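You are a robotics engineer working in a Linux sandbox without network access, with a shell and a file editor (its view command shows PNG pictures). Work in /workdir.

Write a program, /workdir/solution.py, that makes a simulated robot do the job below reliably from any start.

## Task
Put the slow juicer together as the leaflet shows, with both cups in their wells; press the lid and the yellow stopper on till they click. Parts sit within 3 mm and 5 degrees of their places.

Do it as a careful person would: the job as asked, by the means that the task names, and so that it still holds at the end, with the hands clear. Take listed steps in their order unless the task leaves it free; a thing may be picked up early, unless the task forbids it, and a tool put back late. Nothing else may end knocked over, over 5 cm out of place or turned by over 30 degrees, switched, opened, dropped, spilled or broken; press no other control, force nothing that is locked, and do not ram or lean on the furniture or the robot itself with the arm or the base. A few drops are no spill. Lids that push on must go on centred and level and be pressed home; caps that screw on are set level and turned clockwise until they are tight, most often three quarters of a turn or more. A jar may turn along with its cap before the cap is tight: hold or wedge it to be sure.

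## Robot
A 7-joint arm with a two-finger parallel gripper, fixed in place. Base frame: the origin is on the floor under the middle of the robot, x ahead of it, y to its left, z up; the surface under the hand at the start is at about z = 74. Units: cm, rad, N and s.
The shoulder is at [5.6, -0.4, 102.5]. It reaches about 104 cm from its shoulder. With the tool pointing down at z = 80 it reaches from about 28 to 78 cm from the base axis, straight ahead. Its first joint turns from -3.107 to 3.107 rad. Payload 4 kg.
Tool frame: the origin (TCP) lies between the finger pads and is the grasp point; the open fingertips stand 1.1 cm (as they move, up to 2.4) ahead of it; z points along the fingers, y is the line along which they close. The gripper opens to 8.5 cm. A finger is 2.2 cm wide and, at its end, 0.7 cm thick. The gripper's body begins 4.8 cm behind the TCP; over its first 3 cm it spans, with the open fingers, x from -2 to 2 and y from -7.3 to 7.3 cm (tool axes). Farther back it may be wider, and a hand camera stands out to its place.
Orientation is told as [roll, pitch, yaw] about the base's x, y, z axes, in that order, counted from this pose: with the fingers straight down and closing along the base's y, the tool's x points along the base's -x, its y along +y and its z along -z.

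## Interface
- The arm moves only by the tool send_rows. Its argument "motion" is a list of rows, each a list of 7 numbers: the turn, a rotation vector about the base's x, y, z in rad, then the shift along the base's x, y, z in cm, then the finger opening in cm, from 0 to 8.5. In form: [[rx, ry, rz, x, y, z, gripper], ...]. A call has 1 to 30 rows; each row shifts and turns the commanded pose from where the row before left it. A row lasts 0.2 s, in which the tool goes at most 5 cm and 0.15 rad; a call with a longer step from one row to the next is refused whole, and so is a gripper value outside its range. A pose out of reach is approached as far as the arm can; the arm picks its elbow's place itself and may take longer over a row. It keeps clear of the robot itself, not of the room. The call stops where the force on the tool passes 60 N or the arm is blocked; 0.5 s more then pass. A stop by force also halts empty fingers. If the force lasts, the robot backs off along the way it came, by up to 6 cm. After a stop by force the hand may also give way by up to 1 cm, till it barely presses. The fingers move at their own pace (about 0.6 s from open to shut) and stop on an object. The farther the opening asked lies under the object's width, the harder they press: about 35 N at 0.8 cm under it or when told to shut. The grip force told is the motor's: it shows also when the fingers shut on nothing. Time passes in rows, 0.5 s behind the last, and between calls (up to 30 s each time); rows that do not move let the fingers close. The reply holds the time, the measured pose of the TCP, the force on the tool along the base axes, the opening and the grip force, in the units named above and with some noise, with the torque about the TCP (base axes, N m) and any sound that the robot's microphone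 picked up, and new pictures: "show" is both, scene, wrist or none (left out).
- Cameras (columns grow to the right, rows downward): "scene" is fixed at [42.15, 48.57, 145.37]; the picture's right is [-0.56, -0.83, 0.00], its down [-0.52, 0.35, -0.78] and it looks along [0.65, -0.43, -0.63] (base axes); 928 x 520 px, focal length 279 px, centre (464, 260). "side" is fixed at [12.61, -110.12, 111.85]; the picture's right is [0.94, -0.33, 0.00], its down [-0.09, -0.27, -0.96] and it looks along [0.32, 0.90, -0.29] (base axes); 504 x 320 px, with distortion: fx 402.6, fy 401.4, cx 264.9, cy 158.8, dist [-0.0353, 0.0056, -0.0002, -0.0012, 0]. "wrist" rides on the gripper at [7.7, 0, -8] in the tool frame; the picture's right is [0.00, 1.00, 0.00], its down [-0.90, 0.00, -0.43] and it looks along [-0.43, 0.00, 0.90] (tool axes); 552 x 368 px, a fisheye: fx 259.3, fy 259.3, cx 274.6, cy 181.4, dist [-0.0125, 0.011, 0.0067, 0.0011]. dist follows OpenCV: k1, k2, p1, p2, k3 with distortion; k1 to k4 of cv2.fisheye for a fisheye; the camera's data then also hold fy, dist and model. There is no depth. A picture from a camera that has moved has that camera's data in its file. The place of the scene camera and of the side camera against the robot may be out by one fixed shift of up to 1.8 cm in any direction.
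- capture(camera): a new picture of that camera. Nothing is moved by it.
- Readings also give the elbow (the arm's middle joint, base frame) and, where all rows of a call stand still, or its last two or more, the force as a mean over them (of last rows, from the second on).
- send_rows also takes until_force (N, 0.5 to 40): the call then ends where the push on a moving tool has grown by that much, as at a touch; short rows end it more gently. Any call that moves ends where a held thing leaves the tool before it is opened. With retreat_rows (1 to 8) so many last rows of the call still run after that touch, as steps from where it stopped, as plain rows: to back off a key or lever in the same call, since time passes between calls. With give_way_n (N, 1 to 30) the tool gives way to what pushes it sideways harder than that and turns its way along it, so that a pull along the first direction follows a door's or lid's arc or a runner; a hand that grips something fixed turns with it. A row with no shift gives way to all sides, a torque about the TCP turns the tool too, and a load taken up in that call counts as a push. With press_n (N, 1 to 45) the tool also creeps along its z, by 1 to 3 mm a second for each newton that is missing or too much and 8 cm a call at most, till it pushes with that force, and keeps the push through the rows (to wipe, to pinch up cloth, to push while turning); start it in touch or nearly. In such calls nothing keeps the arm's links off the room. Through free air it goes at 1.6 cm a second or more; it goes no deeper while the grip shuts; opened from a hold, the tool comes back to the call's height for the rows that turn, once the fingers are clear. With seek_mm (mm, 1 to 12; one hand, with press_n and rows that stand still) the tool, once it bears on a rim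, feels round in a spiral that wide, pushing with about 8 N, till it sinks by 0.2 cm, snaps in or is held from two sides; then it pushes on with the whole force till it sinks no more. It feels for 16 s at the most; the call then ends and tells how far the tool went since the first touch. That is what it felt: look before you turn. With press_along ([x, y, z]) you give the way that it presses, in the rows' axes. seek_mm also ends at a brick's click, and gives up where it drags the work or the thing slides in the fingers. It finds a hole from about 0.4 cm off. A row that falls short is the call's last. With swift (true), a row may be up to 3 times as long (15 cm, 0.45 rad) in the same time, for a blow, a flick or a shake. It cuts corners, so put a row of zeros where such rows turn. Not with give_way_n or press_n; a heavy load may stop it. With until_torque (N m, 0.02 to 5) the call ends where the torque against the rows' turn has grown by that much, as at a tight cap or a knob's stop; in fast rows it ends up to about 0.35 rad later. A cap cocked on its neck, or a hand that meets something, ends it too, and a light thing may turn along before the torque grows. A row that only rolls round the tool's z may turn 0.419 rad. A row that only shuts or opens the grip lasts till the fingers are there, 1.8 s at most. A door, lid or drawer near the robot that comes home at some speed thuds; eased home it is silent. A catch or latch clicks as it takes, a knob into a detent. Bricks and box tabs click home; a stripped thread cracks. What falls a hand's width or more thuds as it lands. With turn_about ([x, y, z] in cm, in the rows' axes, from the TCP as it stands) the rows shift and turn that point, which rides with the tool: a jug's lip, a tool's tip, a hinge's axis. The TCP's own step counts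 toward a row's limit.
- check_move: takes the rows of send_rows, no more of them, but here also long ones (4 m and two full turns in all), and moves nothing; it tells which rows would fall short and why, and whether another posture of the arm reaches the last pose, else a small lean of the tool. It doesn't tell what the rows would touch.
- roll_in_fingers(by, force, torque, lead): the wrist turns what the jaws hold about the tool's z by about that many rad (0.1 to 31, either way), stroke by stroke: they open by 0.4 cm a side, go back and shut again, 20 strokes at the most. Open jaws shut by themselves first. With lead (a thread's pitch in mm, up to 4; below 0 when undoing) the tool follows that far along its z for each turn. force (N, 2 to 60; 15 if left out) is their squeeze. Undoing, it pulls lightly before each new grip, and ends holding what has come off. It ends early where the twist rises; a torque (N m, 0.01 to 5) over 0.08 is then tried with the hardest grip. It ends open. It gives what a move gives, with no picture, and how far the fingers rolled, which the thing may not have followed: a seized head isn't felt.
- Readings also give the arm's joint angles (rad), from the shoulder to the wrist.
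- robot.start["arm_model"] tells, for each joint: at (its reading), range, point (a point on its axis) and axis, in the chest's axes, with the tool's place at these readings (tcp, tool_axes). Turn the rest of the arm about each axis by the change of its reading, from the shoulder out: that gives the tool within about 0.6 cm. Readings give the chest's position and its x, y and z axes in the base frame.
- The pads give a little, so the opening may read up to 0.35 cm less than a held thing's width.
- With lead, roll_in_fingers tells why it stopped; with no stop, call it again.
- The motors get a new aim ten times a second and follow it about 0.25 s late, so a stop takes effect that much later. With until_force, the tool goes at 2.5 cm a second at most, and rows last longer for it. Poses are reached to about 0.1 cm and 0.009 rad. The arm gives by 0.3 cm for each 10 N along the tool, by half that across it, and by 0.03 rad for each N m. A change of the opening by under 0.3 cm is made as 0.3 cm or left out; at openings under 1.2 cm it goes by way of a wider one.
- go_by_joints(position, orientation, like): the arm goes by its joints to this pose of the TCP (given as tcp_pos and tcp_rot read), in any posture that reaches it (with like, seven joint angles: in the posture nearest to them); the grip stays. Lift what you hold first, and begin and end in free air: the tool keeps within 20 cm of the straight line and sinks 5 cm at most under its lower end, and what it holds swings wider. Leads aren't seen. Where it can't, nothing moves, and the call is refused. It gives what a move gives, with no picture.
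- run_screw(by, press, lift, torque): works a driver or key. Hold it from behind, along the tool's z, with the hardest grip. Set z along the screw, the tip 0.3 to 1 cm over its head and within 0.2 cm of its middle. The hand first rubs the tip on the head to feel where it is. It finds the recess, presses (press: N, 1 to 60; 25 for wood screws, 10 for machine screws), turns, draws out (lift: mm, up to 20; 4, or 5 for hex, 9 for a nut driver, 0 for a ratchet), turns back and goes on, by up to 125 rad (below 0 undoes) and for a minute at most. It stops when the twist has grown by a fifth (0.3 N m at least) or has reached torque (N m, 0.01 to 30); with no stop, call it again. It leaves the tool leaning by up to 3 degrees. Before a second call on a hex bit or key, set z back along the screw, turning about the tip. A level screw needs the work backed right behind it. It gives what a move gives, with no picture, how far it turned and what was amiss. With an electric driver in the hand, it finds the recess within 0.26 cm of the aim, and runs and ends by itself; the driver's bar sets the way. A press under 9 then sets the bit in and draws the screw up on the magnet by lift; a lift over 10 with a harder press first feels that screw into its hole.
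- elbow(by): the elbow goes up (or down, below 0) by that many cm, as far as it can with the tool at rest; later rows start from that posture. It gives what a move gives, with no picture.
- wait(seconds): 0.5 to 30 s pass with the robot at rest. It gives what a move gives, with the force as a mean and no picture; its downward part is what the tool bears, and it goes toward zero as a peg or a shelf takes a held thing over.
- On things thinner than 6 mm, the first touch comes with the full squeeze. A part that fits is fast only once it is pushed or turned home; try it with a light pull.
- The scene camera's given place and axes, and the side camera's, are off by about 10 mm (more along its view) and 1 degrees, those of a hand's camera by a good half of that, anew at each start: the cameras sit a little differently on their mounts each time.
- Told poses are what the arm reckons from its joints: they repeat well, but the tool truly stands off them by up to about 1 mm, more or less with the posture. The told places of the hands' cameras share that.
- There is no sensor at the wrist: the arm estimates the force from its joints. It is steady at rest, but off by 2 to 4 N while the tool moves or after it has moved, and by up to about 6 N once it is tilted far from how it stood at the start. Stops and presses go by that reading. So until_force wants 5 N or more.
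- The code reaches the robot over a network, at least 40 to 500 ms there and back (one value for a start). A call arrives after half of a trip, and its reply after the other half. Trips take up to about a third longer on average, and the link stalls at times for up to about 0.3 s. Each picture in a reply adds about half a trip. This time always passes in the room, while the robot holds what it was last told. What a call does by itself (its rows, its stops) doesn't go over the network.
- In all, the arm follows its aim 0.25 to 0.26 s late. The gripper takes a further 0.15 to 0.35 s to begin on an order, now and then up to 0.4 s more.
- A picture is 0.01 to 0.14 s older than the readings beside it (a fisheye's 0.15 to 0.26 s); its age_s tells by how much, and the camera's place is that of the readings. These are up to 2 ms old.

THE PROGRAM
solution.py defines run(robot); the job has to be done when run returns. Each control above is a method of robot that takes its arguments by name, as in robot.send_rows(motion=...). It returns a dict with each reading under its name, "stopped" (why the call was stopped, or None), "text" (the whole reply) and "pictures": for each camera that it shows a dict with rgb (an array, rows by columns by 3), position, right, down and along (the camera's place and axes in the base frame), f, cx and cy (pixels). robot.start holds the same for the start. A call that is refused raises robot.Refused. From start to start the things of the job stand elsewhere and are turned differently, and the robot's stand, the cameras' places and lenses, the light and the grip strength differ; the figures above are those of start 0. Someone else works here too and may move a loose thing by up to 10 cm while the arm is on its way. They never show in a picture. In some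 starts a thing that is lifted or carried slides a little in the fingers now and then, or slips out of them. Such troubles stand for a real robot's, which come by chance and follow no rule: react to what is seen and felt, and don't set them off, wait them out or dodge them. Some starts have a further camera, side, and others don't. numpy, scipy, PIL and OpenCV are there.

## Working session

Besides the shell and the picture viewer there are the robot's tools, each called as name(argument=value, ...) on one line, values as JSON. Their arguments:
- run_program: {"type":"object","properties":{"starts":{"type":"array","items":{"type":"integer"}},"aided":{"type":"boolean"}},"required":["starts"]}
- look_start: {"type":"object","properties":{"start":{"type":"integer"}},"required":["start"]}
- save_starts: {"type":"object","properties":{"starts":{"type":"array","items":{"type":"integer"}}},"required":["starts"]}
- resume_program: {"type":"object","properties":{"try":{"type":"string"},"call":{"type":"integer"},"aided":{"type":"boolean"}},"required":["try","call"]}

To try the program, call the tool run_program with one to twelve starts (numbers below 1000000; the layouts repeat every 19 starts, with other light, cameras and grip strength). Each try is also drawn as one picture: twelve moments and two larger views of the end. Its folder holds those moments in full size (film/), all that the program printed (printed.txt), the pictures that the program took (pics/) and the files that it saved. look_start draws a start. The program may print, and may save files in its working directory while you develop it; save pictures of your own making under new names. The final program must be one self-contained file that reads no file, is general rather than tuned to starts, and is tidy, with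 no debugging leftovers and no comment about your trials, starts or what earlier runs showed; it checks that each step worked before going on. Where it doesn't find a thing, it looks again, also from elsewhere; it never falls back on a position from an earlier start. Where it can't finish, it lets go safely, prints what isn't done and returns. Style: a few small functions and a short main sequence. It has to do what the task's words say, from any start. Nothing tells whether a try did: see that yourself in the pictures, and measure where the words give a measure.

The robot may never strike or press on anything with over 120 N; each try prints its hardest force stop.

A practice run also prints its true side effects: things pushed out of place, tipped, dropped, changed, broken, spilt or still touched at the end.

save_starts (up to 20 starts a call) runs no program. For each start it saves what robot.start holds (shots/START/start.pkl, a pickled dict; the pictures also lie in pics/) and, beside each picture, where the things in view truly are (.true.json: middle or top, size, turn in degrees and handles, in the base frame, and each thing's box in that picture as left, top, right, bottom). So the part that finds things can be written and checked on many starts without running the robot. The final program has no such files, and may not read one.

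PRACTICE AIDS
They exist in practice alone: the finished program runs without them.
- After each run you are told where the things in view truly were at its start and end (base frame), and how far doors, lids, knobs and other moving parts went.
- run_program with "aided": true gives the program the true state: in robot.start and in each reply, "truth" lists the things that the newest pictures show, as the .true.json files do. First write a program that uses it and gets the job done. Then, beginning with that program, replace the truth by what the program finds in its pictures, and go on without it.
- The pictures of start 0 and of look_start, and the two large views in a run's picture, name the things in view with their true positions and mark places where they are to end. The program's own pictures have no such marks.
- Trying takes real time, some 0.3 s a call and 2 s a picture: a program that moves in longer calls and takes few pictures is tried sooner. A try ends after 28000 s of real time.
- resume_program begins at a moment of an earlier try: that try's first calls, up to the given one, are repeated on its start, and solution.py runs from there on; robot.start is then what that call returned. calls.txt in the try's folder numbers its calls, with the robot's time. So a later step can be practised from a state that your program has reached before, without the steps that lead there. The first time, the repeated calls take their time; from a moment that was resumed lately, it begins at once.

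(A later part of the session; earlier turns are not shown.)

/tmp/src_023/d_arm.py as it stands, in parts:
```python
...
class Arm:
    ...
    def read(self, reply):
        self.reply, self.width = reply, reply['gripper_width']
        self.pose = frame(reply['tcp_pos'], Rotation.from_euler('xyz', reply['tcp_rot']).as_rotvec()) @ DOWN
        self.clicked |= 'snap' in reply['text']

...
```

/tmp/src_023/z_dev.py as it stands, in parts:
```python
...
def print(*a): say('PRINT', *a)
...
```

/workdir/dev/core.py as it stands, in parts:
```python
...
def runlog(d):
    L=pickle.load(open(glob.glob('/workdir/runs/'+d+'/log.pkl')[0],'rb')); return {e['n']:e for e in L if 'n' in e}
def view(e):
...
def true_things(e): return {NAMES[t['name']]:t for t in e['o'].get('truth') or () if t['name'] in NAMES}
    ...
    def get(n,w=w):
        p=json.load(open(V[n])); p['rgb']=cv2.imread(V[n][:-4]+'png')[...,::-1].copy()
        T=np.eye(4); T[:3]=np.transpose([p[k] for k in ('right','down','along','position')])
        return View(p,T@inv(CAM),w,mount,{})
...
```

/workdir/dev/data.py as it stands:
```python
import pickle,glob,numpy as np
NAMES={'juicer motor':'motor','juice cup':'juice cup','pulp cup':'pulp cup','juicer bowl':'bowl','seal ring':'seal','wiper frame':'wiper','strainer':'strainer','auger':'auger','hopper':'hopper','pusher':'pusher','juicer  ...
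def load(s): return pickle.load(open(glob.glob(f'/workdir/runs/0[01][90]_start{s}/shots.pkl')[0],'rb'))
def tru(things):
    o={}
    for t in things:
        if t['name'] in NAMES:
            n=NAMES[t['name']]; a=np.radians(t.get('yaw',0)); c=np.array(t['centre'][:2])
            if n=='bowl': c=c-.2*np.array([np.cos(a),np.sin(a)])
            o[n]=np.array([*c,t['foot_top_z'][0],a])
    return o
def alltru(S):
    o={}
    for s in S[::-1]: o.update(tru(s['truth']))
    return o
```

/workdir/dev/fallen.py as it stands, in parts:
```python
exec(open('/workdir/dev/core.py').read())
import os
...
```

run_program(starts=[78,79,80,81,82,83,84,85,86,87])

```text
start 78: the program ran to its end; ended at 560 s after 293 calls; force stops 0; side effects: none; picture: runs/023_start78/film.png
truly, at the start (base frame, cm): juicer motor middle [58.4, 24.7, 80.9], turned -130.0 degrees; juice cup middle [74.5, -13.2, 78.4], turned -44.0 degrees; pulp cup middle [9.8, 48.2, 78.0], turned 117.0 degrees; juicer bowl middle [39.0, 51.2, 77.4], turned -45.0 degrees; seal ring middle [66.5, 6.5, 74.9], turned -44.0 degrees; wiper frame middle [35.7, 32.5, 77.3], turned 85.0 degrees; strainer middle [75.2, 13.9, 77.8], turned 141.0 degrees; auger middle [72.9, 0.2, 78.1], turned -44.0 degrees; hopper middle [27.6, 46.4, 76.2], turned -45.0 degrees; pusher middle [66.2, -5.2, 78.5], turned -44.0 degrees; juicer lid middle [86.0, 2.8, 78.3], turned -44.0 degrees; spout stopper middle [60.5, 0.4, 75.4], turned -44.0 degrees; teal draining tray middle [34.3, 43.2, 74.6], turned -45.0 degrees
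truly, at the end (base frame, cm): juicer motor middle [58.4, 24.7, 80.9], turned -130.0 degrees; juice cup middle [52.0, 17.3, 78.8], turned -19.0 degrees; pulp cup middle [64.7, 32.0, 78.8], turned 62.0 degrees; juicer bowl middle [58.3, 24.5, 87.0], turned -131.0 degrees; seal ring middle [58.4, 24.7, 85.8], turned -52.0 degrees; wiper frame middle [58.5, 24.7, 88.2], turned 48.0 degrees; strainer middle [58.4, 24.7, 88.7], turned 158.0 degrees; auger middle [58.4, 24.7, 89.0], turned -16.0 degrees; hopper middle [58.5, 24.6, 97.3], turned -151.0 degrees; pusher middle [58.4, 24.6, 97.0], turned -9.0 degrees; juicer lid middle [58.5, 24.7, 93.0], turned -18.0 degrees; spout stopper middle [53.3, 18.7, 87.6], turned 4.0 degrees; blue draining tray middle [75.7, 1.7, 74.6], turned -44.0 degrees
The juicer is put together.

start 79: the program ran to its end; ended at 566 s after 290 calls; force stops 0; side effects: none; picture: runs/023_start79/film.png
truly, at the start (base frame, cm): juicer motor middle [51.3, 18.8, 80.9], turned -113.0 degrees; juice cup middle [71.7, -16.7, 78.4], turned -46.0 degrees; pulp cup middle [14.0, 39.4, 78.4], turned -45.0 degrees; juicer bowl middle [33.5, 49.0, 77.4], turned -45.0 degrees; seal ring middle [64.3, 3.3, 74.9], turned -46.0 degrees; wiper frame middle [31.6, 31.5, 77.3], turned -59.0 degrees; strainer middle [71.0, 10.1, 77.8], turned 140.0 degrees; auger middle [70.6, -3.2, 78.1], turned -46.0 degrees; hopper middle [22.1, 44.1, 76.2], turned -45.0 degrees; pusher middle [63.7, -8.4, 78.5], turned -46.0 degrees; juicer lid middle [83.7, -1.0, 78.3], turned -46.0 degrees; spout stopper middle [58.2, -2.6, 75.4], turned -46.0 degrees; teal draining tray middle [28.8, 41.0, 74.6], turned -45.0 degrees
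truly, at the end (base frame, cm): juicer motor middle [51.3, 18.8, 80.9], turned -113.0 degrees; juice cup middle [47.5, 9.8, 78.8], turned -1.0 degrees; pulp cup middle [55.0, 27.7, 78.8], turned -91.0 degrees; juicer bowl middle [51.3, 18.5, 87.0], turned -113.0 degrees; seal ring middle [51.4, 18.7, 85.8], turned -90.0 degrees; wiper frame middle [51.4, 18.8, 88.2], turned -115.0 degrees; strainer middle [51.4, 18.7, 88.7], turned 155.0 degrees; auger middle [51.3, 18.7, 89.0], turned -61.0 degrees; hopper middle [51.3, 18.7, 97.3], turned -30.0 degrees; pusher middle [51.3, 18.7, 97.0], turned -16.0 degrees; juicer lid middle [51.4, 18.7, 93.0], turned -24.0 degrees; spout stopper middle [48.4, 11.4, 87.6], turned 6.0 degrees; blue draining tray middle [73.4, -1.9, 74.6], turned -46.0 degrees
The juicer is put together.

start 80: the program ran to its end; ended at 650 s after 313 calls; force stops 0; side effects: none; picture: runs/023_start80/film.png
truly, at the start (base frame, cm): juicer motor middle [42.4, -23.0, 80.9], turned -175.0 degrees; juice cup middle [33.1, -60.5, 78.4], turned -92.0 degrees; pulp cup middle [45.3, 29.1, 78.0], turned -119.0 degrees; juicer bowl middle [53.8, 8.6, 77.4], turned -90.0 degrees; seal ring middle [42.3, -41.4, 74.9], turned -92.0 degrees; wiper frame middle [40.8, -0.7, 77.3], turned -90.0 degrees; strainer middle [54.9, -45.6, 77.8], turned 81.0 degrees; auger middle [42.0, -50.3, 78.1], turned -92.0 degrees; hopper middle [42.3, 13.3, 76.2], turned -90.0 degrees; pusher middle [33.5, -49.0, 78.5], turned -92.0 degrees; juicer lid middle [52.7, -58.2, 78.3], turned -92.0 degrees; spout stopper middle [33.8, -41.0, 75.4], turned -92.0 degrees; blue draining tray middle [44.9, -51.5, 74.6], turned -92.0 degrees
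truly, at the end (base frame, cm): juicer motor middle [42.4, -23.0, 80.9], turned -175.0 degrees; juice cup middle [32.7, -23.9, 78.8], turned -56.0 degrees; pulp cup middle [52.0, -22.1, 78.8], turned -180.0 degrees; juicer bowl middle [42.1, -23.0, 87.0], turned -175.0 degrees; wiper frame middle [42.4, -23.0, 88.2], turned -86.0 degrees; strainer middle [42.4, -23.0, 88.7], turned 86.0 degrees; auger middle [42.4, -23.1, 89.0], turned -70.0 degrees; hopper middle [42.3, -23.0, 97.3], turned -92.0 degrees; pusher middle [42.3, -22.9, 97.0], turned -64.0 degrees; juicer lid middle [42.3, -23.0, 93.0], turned -71.0 degrees; spout stopper middle [34.5, -23.7, 87.6], turned -43.0 degrees; teal draining tray middle [44.8, 6.3, 74.6], turned -90.0 degrees
Trouble: the seal is not between the fingers.
Trouble: the seal is not between the fingers.
The juicer is put together.

start 81: the program ran to its end; ended at 652 s after 293 calls; force stops 0; side effects: none; picture: runs/023_start81/film.png
truly, at the start (base frame, cm): juicer motor middle [35.9, -24.5, 80.9], turned 19.0 degrees; juice cup middle [30.5, -68.2, 78.4], turned -89.0 degrees; pulp cup middle [35.3, 23.6, 78.0], turned -3.0 degrees; juicer bowl middle [50.6, 8.9, 77.4], turned -87.0 degrees; seal ring middle [38.8, -48.7, 74.9], turned -89.0 degrees; wiper frame middle [36.4, -1.5, 77.3], turned -15.0 degrees; strainer middle [50.8, -48.6, 77.8], turned 23.0 degrees; auger middle [38.9, -57.7, 78.1], turned -89.0 degrees; hopper middle [33.7, 13.1, 76.2], turned 81.0 degrees; pusher middle [30.4, -56.7, 78.5], turned -89.0 degrees; juicer lid middle [50.0, -65.0, 78.3], turned -89.0 degrees; spout stopper middle [30.3, -48.7, 75.4], turned -89.0 degrees; teal draining tray middle [41.7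, 6.1, 74.6], turned -87.0 degrees
truly, at the end (base frame, cm): juicer motor middle [35.9, -24.5, 80.9], turned 19.0 degrees; juice cup middle [45.1, -21.4, 78.8], turned -32.0 degrees; pulp cup middle [26.7, -27.6, 78.8], turned -60.0 degrees; juicer bowl middle [36.1, -24.5, 87.0], turned 19.0 degrees; seal ring middle [35.9, -24.6, 85.8], turned 27.0 degrees; wiper frame middle [36.0, -24.6, 88.2], turned -69.0 degrees; strainer middle [35.9, -24.5, 88.7], turned 27.0 degrees; auger middle [36.0, -24.5, 89.0], turned -70.0 degrees; hopper middle [35.9, -24.5, 97.3], turned -34.0 degrees; pusher middle [36.0, -24.6, 97.0], turned -64.0 degrees; juicer lid middle [35.9, -24.6, 93.0], turned -34.0 degrees; spout stopper middle [43.4, -22.0, 87.6], turned -32.0 degrees; teal draining tray middle [41.7, 6.1, 74.6], turned -87.0 degrees; blue shorts middle [76.1, 22.8, 77.3], its own corners (two of the hem, then the upper outer ends) [[77.1, 27.4, 74.1], [64.2, 26.5, 74.1], [64.3, 16.0, 74.6], [79.1, 13.5, 74.2]], the middle of its top edge [68.5, 20.8, 74.1], 18% lying open
The juicer is put together.

start 82: the program ran to its end; ended at 608 s after 291 calls; force stops 0; side effects: none; picture: runs/023_start82/film.png
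truly, at the start (base frame, cm): juicer motor middle [48.0, 27.0, 80.9], turned 80.0 degrees; juice cup middle [70.1, -14.1, 78.4], turned -41.0 degrees; pulp cup middle [0.0, 52.0, 78.0], turned -36.0 degrees; juicer bowl middle [28.4, 54.7, 77.4], turned -45.0 degrees; seal ring middle [60.9, 5.1, 74.9], turned -41.0 degrees; wiper frame middle [22.5, 35.9, 77.3], turned 26.0 degrees; strainer middle [71.4, 12.6, 77.8], turned -41.0 degrees; auger middle [67.7, -0.8, 78.1], turned -41.0 degrees; hopper middle [17.0, 49.9, 76.2], turned -45.0 degrees; pusher middle [61.4, -6.6, 78.5], turned -41.0 degrees; juicer lid middle [81.7, 2.5, 78.3], turned -35.0 degrees; spout stopper middle [55.4, -1.3, 75.4], turned -41.0 degrees; teal draining tray middle [23.7, 46.7, 74.6], turned -45.0 degrees
truly, at the end (base frame, cm): juicer motor middle [48.0, 27.0, 80.9], turned 80.0 degrees; juice cup middle [49.6, 36.5, 78.8], turned 17.0 degrees; pulp cup middle [46.3, 17.4, 78.8], turned -90.0 degrees; juicer bowl middle [48.0, 27.2, 87.0], turned 80.0 degrees; seal ring middle [48.0, 26.9, 85.8], turned 165.0 degrees; wiper frame middle [48.1, 26.9, 88.2], turned -6.0 degrees; strainer middle [48.0, 27.0, 88.7], turned -29.0 degrees; auger middle [48.0, 26.9, 89.0], turned -7.0 degrees; hopper middle [48.0, 27.0, 97.3], turned -33.0 degrees; pusher middle [48.0, 27.0, 97.0], turned 3.0 degrees; juicer lid middle [48.0, 27.0, 93.0], turned 0.0 degrees; spout stopper middle [49.3, 34.7, 87.6], turned -51.0 degrees; blue draining tray middle [70.5, 0.8, 74.6], turned -41.0 degrees
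The juicer is put together.

start 83: the program ran to its end; ended at 713 s after 288 calls; force stops 0; side effects: none; picture: runs/023_start83/film.png
truly, at the start (base frame, cm): juicer motor middle [46.8, -13.5, 80.9], turned 3.0 degrees; juice cup middle [31.9, -47.1, 78.4], turned -93.0 degrees; pulp cup middle [32.6, 44.5, 78.0], turned 128.0 degrees; juicer bowl middle [53.8, 23.6, 77.4], turned -90.0 degrees; seal ring middle [41.3, -28.0, 74.9], turned -93.0 degrees; wiper frame middle [40.8, 14.3, 77.3], turned -90.0 degrees; strainer middle [50.6, -29.7, 77.8], turned -175.0 degrees; auger middle [40.9, -37.0, 78.1], turned -93.0 degrees; hopper middle [36.5, 27.6, 76.2], turned -30.0 degrees; pusher middle [32.4, -35.6, 78.5], turned -93.0 degrees; juicer lid middle [51.5, -45.0, 78.3], turned -93.0 degrees; spout stopper middle [32.8, -27.6, 75.4], turned -93.0 degrees; juicer leaflet middle [76.7, -8.4, 87.3], turned -87.0 degrees; teal draining tray middle [44.8, 21.3, 74.6], turned -90.0 degrees
truly, at the end (base frame, cm): juicer motor middle [46.8, -13.5, 80.9], turned 3.0 degrees; juice cup middle [56.4, -13.0, 78.8], turned -44.0 degrees; pulp cup middle [37.1, -13.9, 78.8], turned 42.0 degrees; juicer bowl middle [47.0, -13.5, 87.0], turned 3.0 degrees; seal ring middle [46.8, -13.5, 85.8], turned -36.0 degrees; wiper frame middle [46.9, -13.4, 88.2], turned -87.0 degrees; strainer middle [46.8, -13.5, 88.7], turned -157.0 degrees; auger middle [46.8, -13.5, 89.0], turned -43.0 degrees; hopper middle [46.8, -13.6, 97.3], turned -147.0 degrees; pusher middle [46.9, -13.5, 97.0], turned -59.0 degrees; juicer lid middle [46.8, -13.5, 93.0], turned -66.0 degrees; spout stopper middle [54.7, -13.1, 87.6], turned -134.0 degrees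; teal draining tray middle [44.8, 21.3, 74.6], turned -90.0 degrees; juicer leaflet middle [76.7, -8.4, 87.3], turned -87.0 degrees
The juicer is put together.

start 84: the program ran to its end; ended at 688 s after 322 calls; force stops 0; side effects: none; picture: runs/023_start84/film.png
truly, at the start (base frame, cm): juicer motor middle [59.1, 25.2, 80.9], turned -141.0 degrees; juice cup middle [75.7, -14.4, 78.4], turned -54.0 degrees; pulp cup middle [21.8, 59.1, 78.0], turned -58.0 degrees; juicer bowl middle [39.0, 51.2, 77.4], turned -45.0 degrees; seal ring middle [71.0, 6.3, 74.9], turned -54.0 degrees; wiper frame middle [34.8, 34.2, 77.3], turned 58.0 degrees; strainer middle [82.8, 11.3, 77.8], turned -54.0 degrees; auger middle [76.3, -0.9, 78.1], turned -54.0 degrees; hopper middle [25.2, 44.6, 76.2], turned 89.0 degrees; pusher middle [68.9, -5.2, 78.5], turned -54.0 degrees; juicer lid middle [89.6, -0.5, 78.3], turned -54.0 degrees; spout stopper middle [64.1, 1.3, 75.4], turned -54.0 degrees; teal draining tray middle [34.3, 43.2, 74.6], turned -45.0 degrees
truly, at the end (base frame, cm): juicer motor middle [59.1, 25.2, 80.9], turned -141.0 degrees; juice cup middle [51.5, 19.1, 78.8], turned -13.0 degrees; pulp cup middle [66.6, 31.3, 78.8], turned -109.0 degrees; juicer bowl middle [59.0, 25.0, 87.0], turned -141.0 degrees; seal ring middle [59.2, 25.2, 85.8], turned -22.0 degrees; wiper frame middle [59.2, 25.3, 88.2], turned 37.0 degrees; strainer middle [59.2, 25.3, 88.7], turned 11.0 degrees; auger middle [59.1, 25.2, 89.0], turned 2.0 degrees; hopper middle [59.2, 25.1, 97.3], turned -14.0 degrees; pusher middle [59.1, 25.1, 97.0], turned -23.0 degrees; juicer lid middle [59.2, 25.2, 93.0], turned -24.0 degrees; spout stopper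 middle [53.0, 20.2, 87.6], turned -30.0 degrees
Trouble: the strainer does not sit right.
The juicer is put together.

start 85: the program ran to its end; ended at 748 s after 315 calls; force stops 0; side effects: none; picture: runs/023_start85/film.png
truly, at the start (base frame, cm): juicer motor middle [53.4, -24.0, 80.9], turned -96.0 degrees; juice cup middle [34.9, -67.6, 78.4], turned -82.0 degrees; pulp cup middle [33.8, 23.9, 78.0], turned 178.0 degrees; juicer bowl middle [53.8, 8.6, 77.4], turned -90.0 degrees; seal ring middle [40.5, -47.1, 74.9], turned -82.0 degrees; wiper frame middle [37.9, -0.2, 77.3], turned -63.0 degrees; strainer middle [55.6, -47.2, 77.8], turned 137.0 degrees; auger middle [41.8, -56.0, 78.1], turned -82.0 degrees; hopper middle [42.3, 13.3, 76.2], turned -90.0 degrees; pusher middle [33.2, -56.3, 78.5], turned -82.0 degrees; juicer lid middle [53.8, -61.8, 78.3], turned -82.0 degrees; spout stopper middle [32.1, -48.3, 75.4], turned -82.0 degrees
truly, at the end (base frame, cm): juicer motor middle [53.4, -24.0, 80.9], turned -96.0 degrees; juice cup middle [52.3, -33.6, 78.8], turned -80.0 degrees; pulp cup middle [54.3, -14.4, 78.8], turned 82.0 degrees; juicer bowl middle [53.4, -24.2, 87.0], turned -96.0 degrees; seal ring middle [53.5, -24.0, 85.8], turned -89.0 degrees; wiper frame middle [53.5, -24.0, 88.2], turned -94.0 degrees; strainer middle [53.4, -24.0, 88.7], turned 132.0 degrees; auger middle [53.4, -24.1, 89.0], turned -55.0 degrees; hopper middle [53.4, -24.0, 97.3], turned 144.0 degrees; pusher middle [53.4, -23.9, 97.0], turned -41.0 degrees; juicer lid middle [53.4, -24.0, 93.0], turned -58.0 degrees; spout stopper middle [52.6, -31.8, 87.6], turned -49.0 degrees; teal draining tray middle [44.8, 6.3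, 74.6], turned -90.0 degrees
Trouble: the seal does not sit right.
The juicer is put together.

start 86: the program ran to its end; ended at 615 s after 291 calls; force stops 0; side effects: none; picture: runs/023_start86/film.png
truly, at the start (base frame, cm): juicer motor middle [40.4, 28.6, 80.9], turned -137.0 degrees; juice cup middle [58.0, -6.3, 78.4], turned -49.0 degrees; pulp cup middle [8.9, 65.4, 78.0], turned -57.0 degrees; juicer bowl middle [24.9, 58.3, 77.4], turned -45.0 degrees; seal ring middle [51.8, 14.1, 74.9], turned -49.0 degrees; wiper frame middle [22.3, 42.5, 77.3], turned -45.0 degrees; strainer middle [62.1, 20.0, 77.8], turned 117.0 degrees; auger middle [57.6, 7.2, 78.1], turned -49.0 degrees; hopper middle [13.4, 53.5, 76.2], turned -45.0 degrees; pusher middle [50.5, 2.4, 78.5], turned -49.0 degrees; juicer lid middle [70.8, 8.7, 78.3], turned -49.0 degrees; spout stopper middle [45.3, 8.5, 75.4], turned -49.0 degrees; blue draining tray middle [60.5, 8.4, 74.6], turned -49.0 degrees
truly, at the end (base frame, cm): juicer motor middle [40.4, 28.6, 80.9], turned -137.0 degrees; juice cup middle [33.3, 22.0, 78.8], turned -33.0 degrees; pulp cup middle [47.4, 35.2, 78.8], turned -104.0 degrees; juicer bowl middle [40.2, 28.4, 87.0], turned -137.0 degrees; seal ring middle [40.3, 28.6, 85.8], turned 172.0 degrees; wiper frame middle [40.5, 28.6, 88.2], turned -44.0 degrees; strainer middle [40.4, 28.6, 88.7], turned 137.0 degrees; auger middle [40.4, 28.7, 89.0], turned -14.0 degrees; hopper middle [40.3, 28.5, 97.3], turned -135.0 degrees; pusher middle [40.3, 28.6, 97.0], turned -13.0 degrees; juicer lid middle [40.4, 28.6, 93.0], turned -14.0 degrees; spout stopper middle [34.6, 23.2, 87.6], turned -8.0 degrees; blue draining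 tray middle [60.5, 8.4, 74.6], turned -49.0 degrees
The juicer is put together.

start 87: the program ran to its end; ended at 593 s after 289 calls; force stops 0; side effects: none; picture: runs/023_start87/film.png
truly, at the start (base frame, cm): juicer motor middle [46.8, -17.0, 80.9], turned -17.0 degrees; juice cup middle [32.5, -53.2, 78.4], turned -93.0 degrees; pulp cup middle [32.9, 25.2, 78.4], turned -86.0 degrees; juicer bowl middle [53.8, 19.3, 77.4], turned -86.0 degrees; seal ring middle [41.9, -34.1, 74.9], turned -93.0 degrees; wiper frame middle [41.4, 9.2, 77.3], turned -86.0 degrees; strainer middle [54.2, -37.7, 77.8], turned -93.0 degrees; auger middle [41.5, -43.1, 78.1], turned -93.0 degrees; hopper middle [42.0, 23.3, 76.2], turned -86.0 degrees; pusher middle [33.0, -41.7, 78.5], turned -93.0 degrees; juicer lid middle [52.1, -51.1, 78.3], turned -93.0 degrees; spout stopper middle [33.4, -33.7, 75.4], turned -93.0 degrees
truly, at the end (base frame, cm): juicer motor middle [46.8, -17.0, 80.9], turned -17.0 degrees; juice cup middle [56.0, -19.8, 78.8], turned -57.0 degrees; pulp cup middle [37.5, -14.0, 78.8], turned -180.0 degrees; juicer bowl middle [47.1, -17.0, 87.0], turned -17.0 degrees; seal ring middle [46.8, -16.9, 85.8], turned -67.0 degrees; wiper frame middle [46.8, -16.9, 88.2], turned -112.0 degrees; strainer middle [46.9, -16.9, 88.7], turned -73.0 degrees; auger middle [46.8, -16.9, 89.0], turned -79.0 degrees; hopper middle [46.8, -17.0, 97.3], turned 167.0 degrees; pusher middle [46.9, -17.0, 97.0], turned -63.0 degrees; juicer lid middle [46.9, -16.9, 93.0], turned -73.0 degrees; spout stopper middle [54.4, -19.3, 87.6], turned -148.0 degrees; teal draining tray middle [44.9, 16.5, 74.6], turned -86.0 degrees
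The juicer is put together.
```

```bash
cd /workdir; ls runs/023_start80 runs/023_start80/film; ls runs/023_start80/pics | grep png | tr '\n' ' '; sed -n 100,175p runs/023_start80/calls.txt | cut -c1-150
```

```text
runs/023_start80:
calls.txt
film
film.png
pics
printed.txt
solution.py

runs/023_start80/film:
00_0s.png
01_25s.png
02_63s.png
03_113s.png
04_142s.png
05_181s.png
06_229s.png
07_289s.png
08_360s.png
09_425s.png
10_544s.png
11_650s.png
000_scene.png 000_side.png 000_wrist.png 004_wrist.png 006_wrist.png 009_wrist.png 013_wrist.png 016_wrist.png 020_wrist.png 023_wrist.png 025_wrist.png 029_wrist.png 032_wrist.png 035_wrist.png 037_wrist.png 041_wrist.png 046_wrist.png 048_wrist.png 057_wrist.png 059_wrist.png 062_wrist.png 064_wrist.png 068_wrist.png 073_wrist.png 075_wrist.png 084_wrist.png 086_wrist.png 089_wrist.png 091_wrist.png 094_wrist.png 099_wrist.png 102_wrist.png 111_wrist.png 113_wrist.png 115_wrist.png 118_wrist.png 121_wrist.png 126_wrist.png 128_wrist.png 142_wrist.png 144_wrist.png 147_wrist.png 149_wrist.png 152_wrist.png 156_wrist.png 158_wrist.png 160_wrist.png 162_wrist.png 166_wrist.png 171_wrist.png 173_wrist.png 177_wrist.png 181_wrist.png 184_wrist.png 193_wrist.png 196_wrist.png 199_wrist.png 201_wrist.png 205_wrist.png 209_wrist.png 211_wrist.png 218_wrist.png 220_wrist.png 222_wrist.png 224_wrist.png 228_wrist.png 232_wrist.png 234_wrist.png 241_wrist.png 245_wrist.png 247_wrist.png 249_wrist.png 251_wrist.png 255_wrist.png 259_wrist.png 261_wrist.png 270_wrist.png 272_wrist.png 274_wrist.png 276_wrist.png 279_wrist.png 284_wrist.png 286_wrist.png 299_wrist.png 301_wrist.png 304_wrist.png 306_wrist.png 309_wrist.png 313_wrist.png 315_wrist.png 322_wrist.png 324_wrist.png 326_wrist.png 328_wrist.png 331_wrist.png 335_wrist.png 338_wrist.png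 344_wrist.png 346_wrist.png 348_wrist.png 350_wrist.png 352_wrist.png 100 225.1 s send_rows
101 226.4 s send_rows
102 229.3 s send_rows
103 229.5 s capture
104 231.6 s send_rows
105 231.8 s capture
106 233.6 s send_rows
107 234.5 s send_rows
108 236.4 s send_rows
109 237.9 s send_rows
110 238.8 s send_rows
111 239.7 s send_rows
112 240.6 s send_rows
113 241.4 s send_rows
114 242.3 s send_rows
115 244.4 s send_rows
116 245.7 s send_rows
117 247.6 s send_rows
118 247.7 s capture
119 249.8 s send_rows
120 249.9 s capture
121 254.8 s send_rows
122 254.9 s capture
123 256.9 s send_rows
124 257.1 s capture
125 260.2 s send_rows
126 265.1 s send_rows
127 265.2 s capture
128 266.7 s send_rows
129 271.6 s send_rows
130 271.8 s capture
131 273.8 s send_rows
132 273.9 s capture
133 278.9 s send_rows
134 279.1 s capture
135 281.1 s send_rows
136 281.2 s capture
137 284.3 s send_rows
138 289.1 s send_rows
139 289.3 s capture
140 290.7 s send_rows
141 298.1 s send_rows
142 299.0 s send_rows
143 300.5 s elbow
144 300.7 s capture
145 302.7 s send_rows
146 302.9 s capture
147 305.8 s send_rows
148 310.4 s send_rows
149 310.6 s capture
150 313.1 s send_rows
151 314.4 s send_rows
152 319.9 s send_rows
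153 320.1 s capture
154 322.7 s send_rows
155 322.9 s capture
156 324.9 s send_rows
157 325.7 s send_rows
158 329.0 s send_rows
159 330.2 s send_rows
160 335.2 s send_rows
161 336.5 s send_rows
162 337.8 s send_rows
163 339.7 s send_rows
164 339.9 s capture
165 341.9 s send_rows
166 342.0 s capture
167 348.6 s send_rows
168 350.2 s elbow
169 350.4 s capture
170 352.6 s send_rows
171 352.8 s capture
172 357.2 s send_rows
173 360.3 s send_rows
174 360.4 s capture
175 362.2 s send_rows
```

View /workdir/runs/023_start80/film.png

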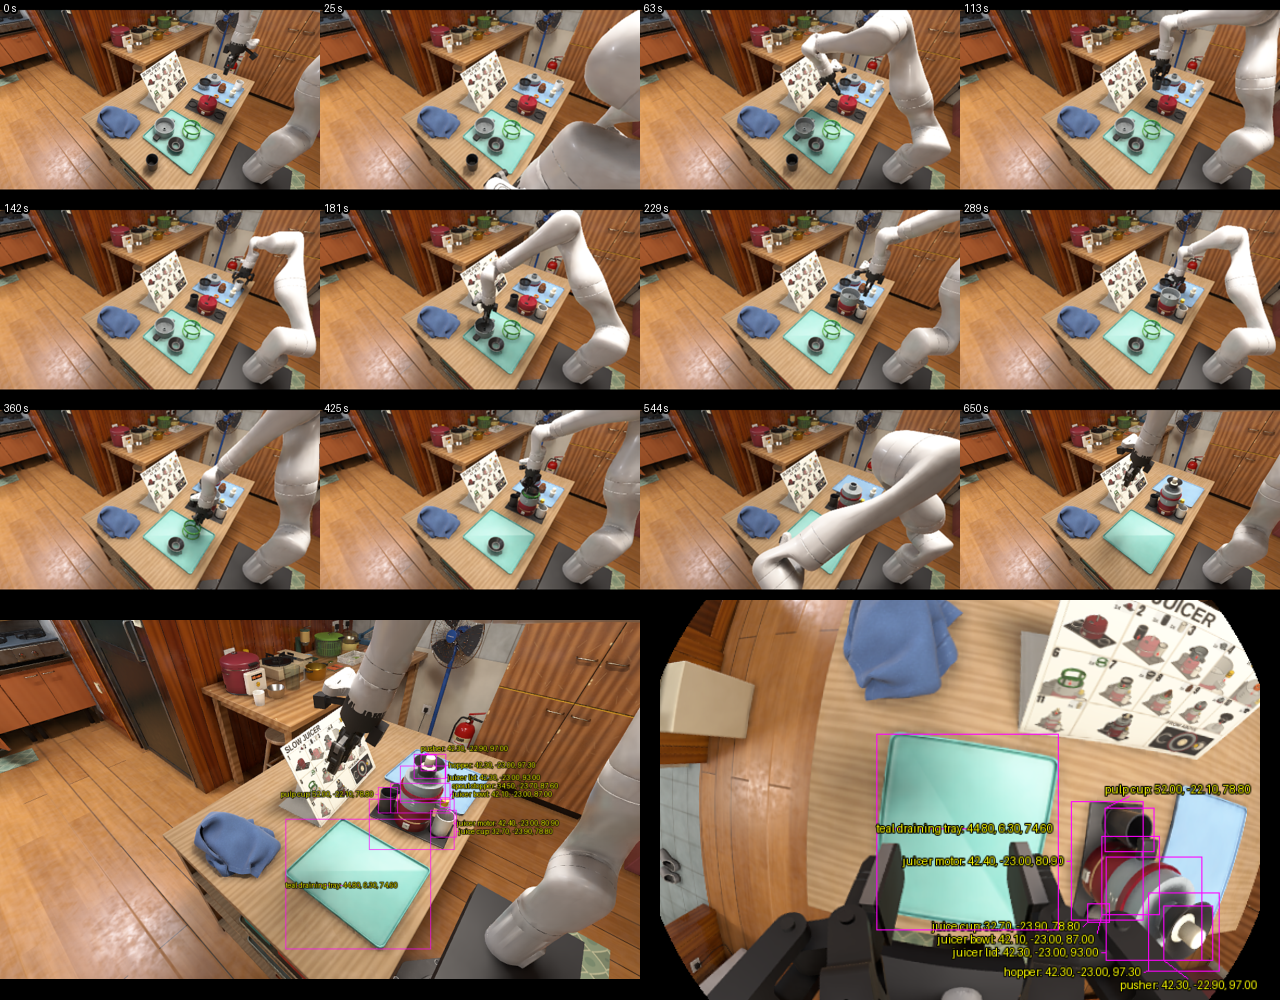

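```bash
cd /workdir; python - <<'E'
import cv2,numpy as np
ims=[]
for n in (149,152,158,162,166,173,177,184,196):
    im=cv2.imread('runs/023_start80/pics/%03d_wrist.png'%n); cv2.putText(im,str(n),(5,25),0,.9,(0,255,255),2); ims.append(im)
cv2.imwrite('/tmp/a.png',np.vstack([np.hstack(ims[i:i+3]) for i in (0,3,6)]))
E
```

```text
(no output)
```

View /tmp/a.png

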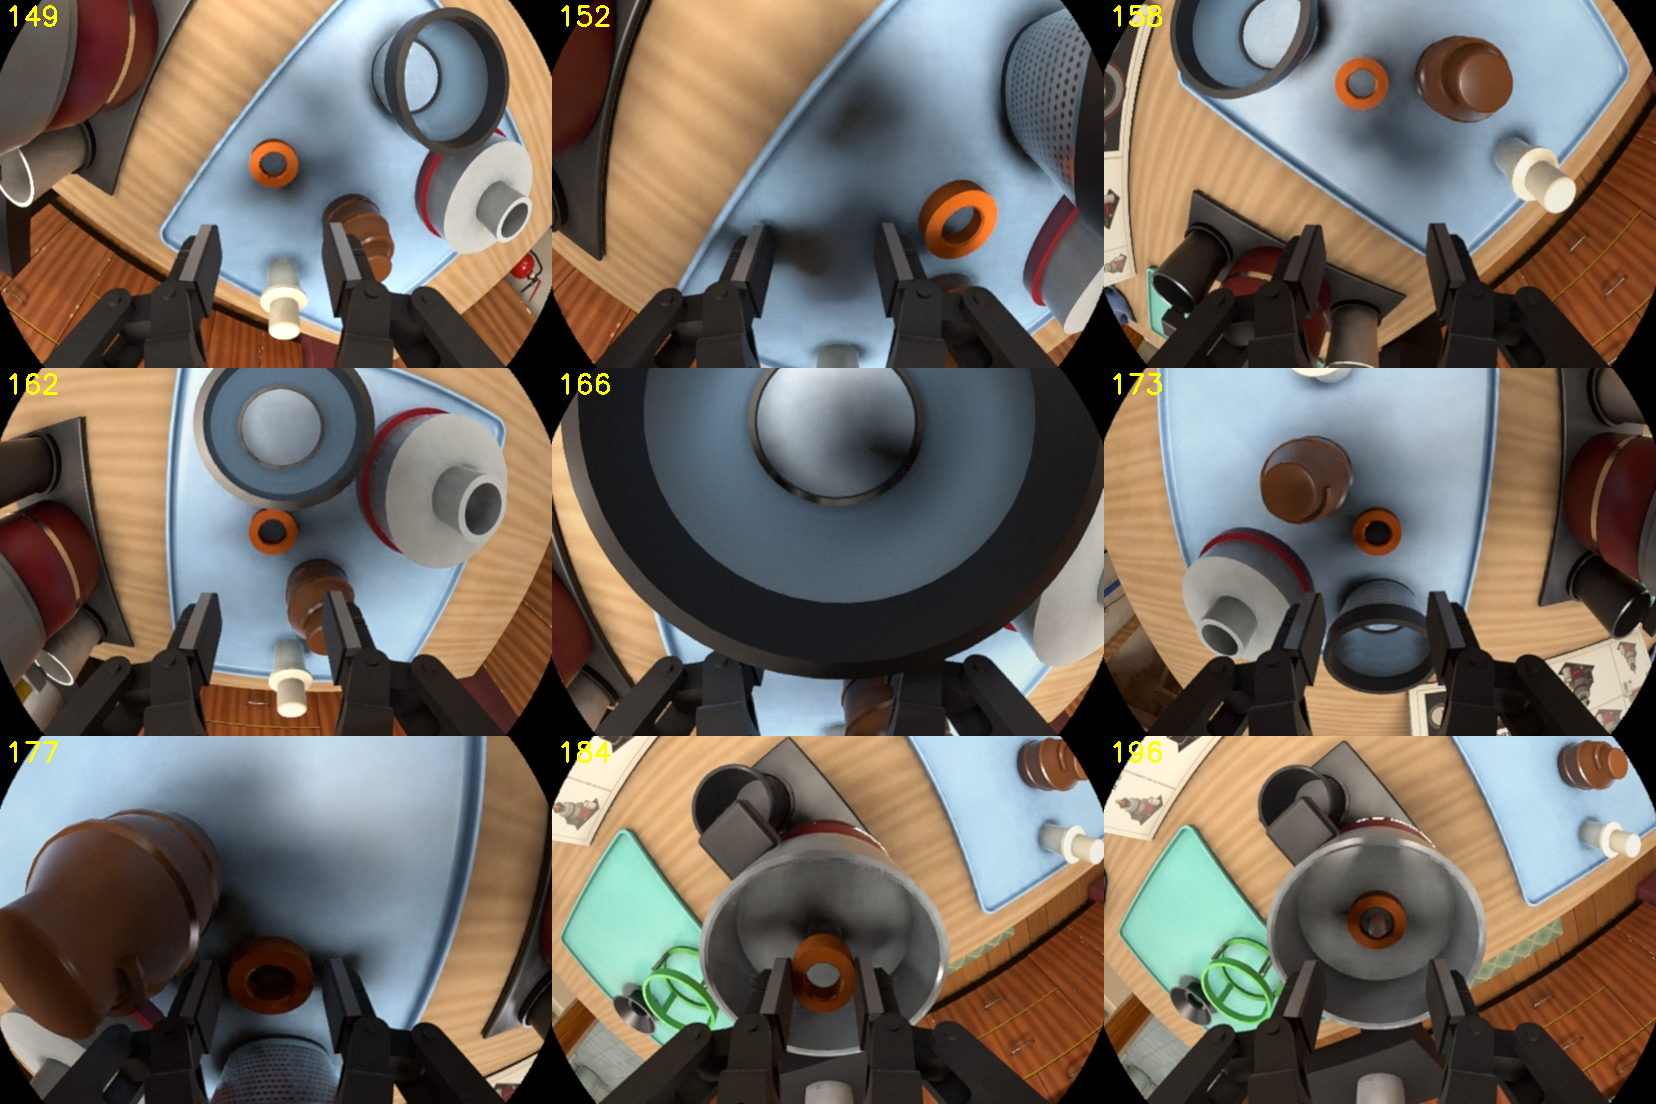

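```bash
cd /workdir; cat > /tmp/t6.py <<'E'
exec(open('/workdir/dev/core.py').read())
import os
for d in sorted(glob.glob('/workdir/runs/022_start*')+glob.glob('/workdir/runs/018_start*')):
    L=pickle.load(open(d+'/log.pkl','rb')); out=[]; last=None
    for e in L:
        if 'pic' in e:
            t=true_things(e)
            if 'wiper' in t and 'motor' in t and norm(np.subtract(t['wiper']['centre'],t['motor']['centre'])[:2])<2:
                y=(t['wiper']['yaw']-t['motor']['yaw']+45)%90-45
                b=e['things'].get('wiper'); b=e['T']@e['held']['wiper'] if b is None else b
                est=(np.degrees(np.arctan2(b[1,0],b[0,0]))-t['motor']['yaw']+45)%90-45
                s='%s:%.0f'%(''.join(k[:3] for k in e['held']) or '-',y)+('(%.0f)'%est if 'wiper' not in e['built'] else '')
                if s!=last: out.append(s)
                last=s
    print(d[-11:],*out[:12])
E
OMP_NUM_THREADS=1 python /tmp/t6.py; ls start0/pics; python -c "
import json;print(json.load(open('/workdir/start0/pics/000_scene.json')).keys())"; ls shots/*/pics | head
```

```text
018_start50 wip:0(1) wip:0(0) -:0(-0) -:0 str:0 -:0 aug:0 -:0 lid:0 -:0 hop:0 -:0
018_start57 wip:0(1) wip:1(1) -:1(1) -:1 str:1 -:1 aug:1 -:1 lid:1 -:1 hop:1 -:1
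018_start68 wip:0(0) -:0(0) -:0 str:0 str:-1 -:-1 aug:-1 -:-1 lid:-1 -:-1 hop:-1 -:-1
018_start70 wip:0(-0) wip:-1(-0) -:-1(-0) -:-1 str:-1 str:0 -:0 aug:0 -:0 lid:0 -:0 hop:0
018_start74 wip:1(-0) wip:0(-0) -:0(0) -:0 str:0 str:3 -:3 aug:3 -:3 lid:3 -:3 hop:3
018_start77 wip:3(-0) wip:3(0) wip:2(-0) -:2(-0) -:2 str:2 str:0 str:1 -:1 aug:1 -:1 lid:1
022_start69 wip:-1(-0) wip:-1(-1) wip:0(-0) -:0(-0) -:0 str:0 str:3 -:3 aug:3 -:3 lid:3 -:3
022_start71 wip:2(0) wip:0(-0) wip:1(-0) -:0(-0) -:0 str:0 str:3 -:3 aug:3 -:3 lid:3 -:3
022_start72 wip:0(-0) wip:0(0) -:0(0) -:0 str:0 -:0 aug:0 -:0 lid:0 -:0 hop:0 -:0
022_start76
000_scene.json
000_scene.png
000_side.json
000_side.png
000_wrist.json
000_wrist.png
dict_keys(['position', 'right', 'down', 'along', 'f', 'cx', 'cy', 'age_s'])
shots/0/pics:
000_scene.json
000_scene.png
000_scene.true.json
000_side.json
000_side.png
000_side.true.json
000_wrist.json
000_wrist.png
000_wrist.true.json
```

```bash
cd /workdir; python - <<'E'
import cv2,numpy as np,glob
im=cv2.imread('runs/023_start80/pics/009_wrist.png'); im2=cv2.imread('runs/023_start80/pics/006_wrist.png')
cv2.imwrite('/tmp/a.png',np.hstack([im,im2]))
print(glob.glob('pics/*')[:10])
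E
```

```text
[]
```

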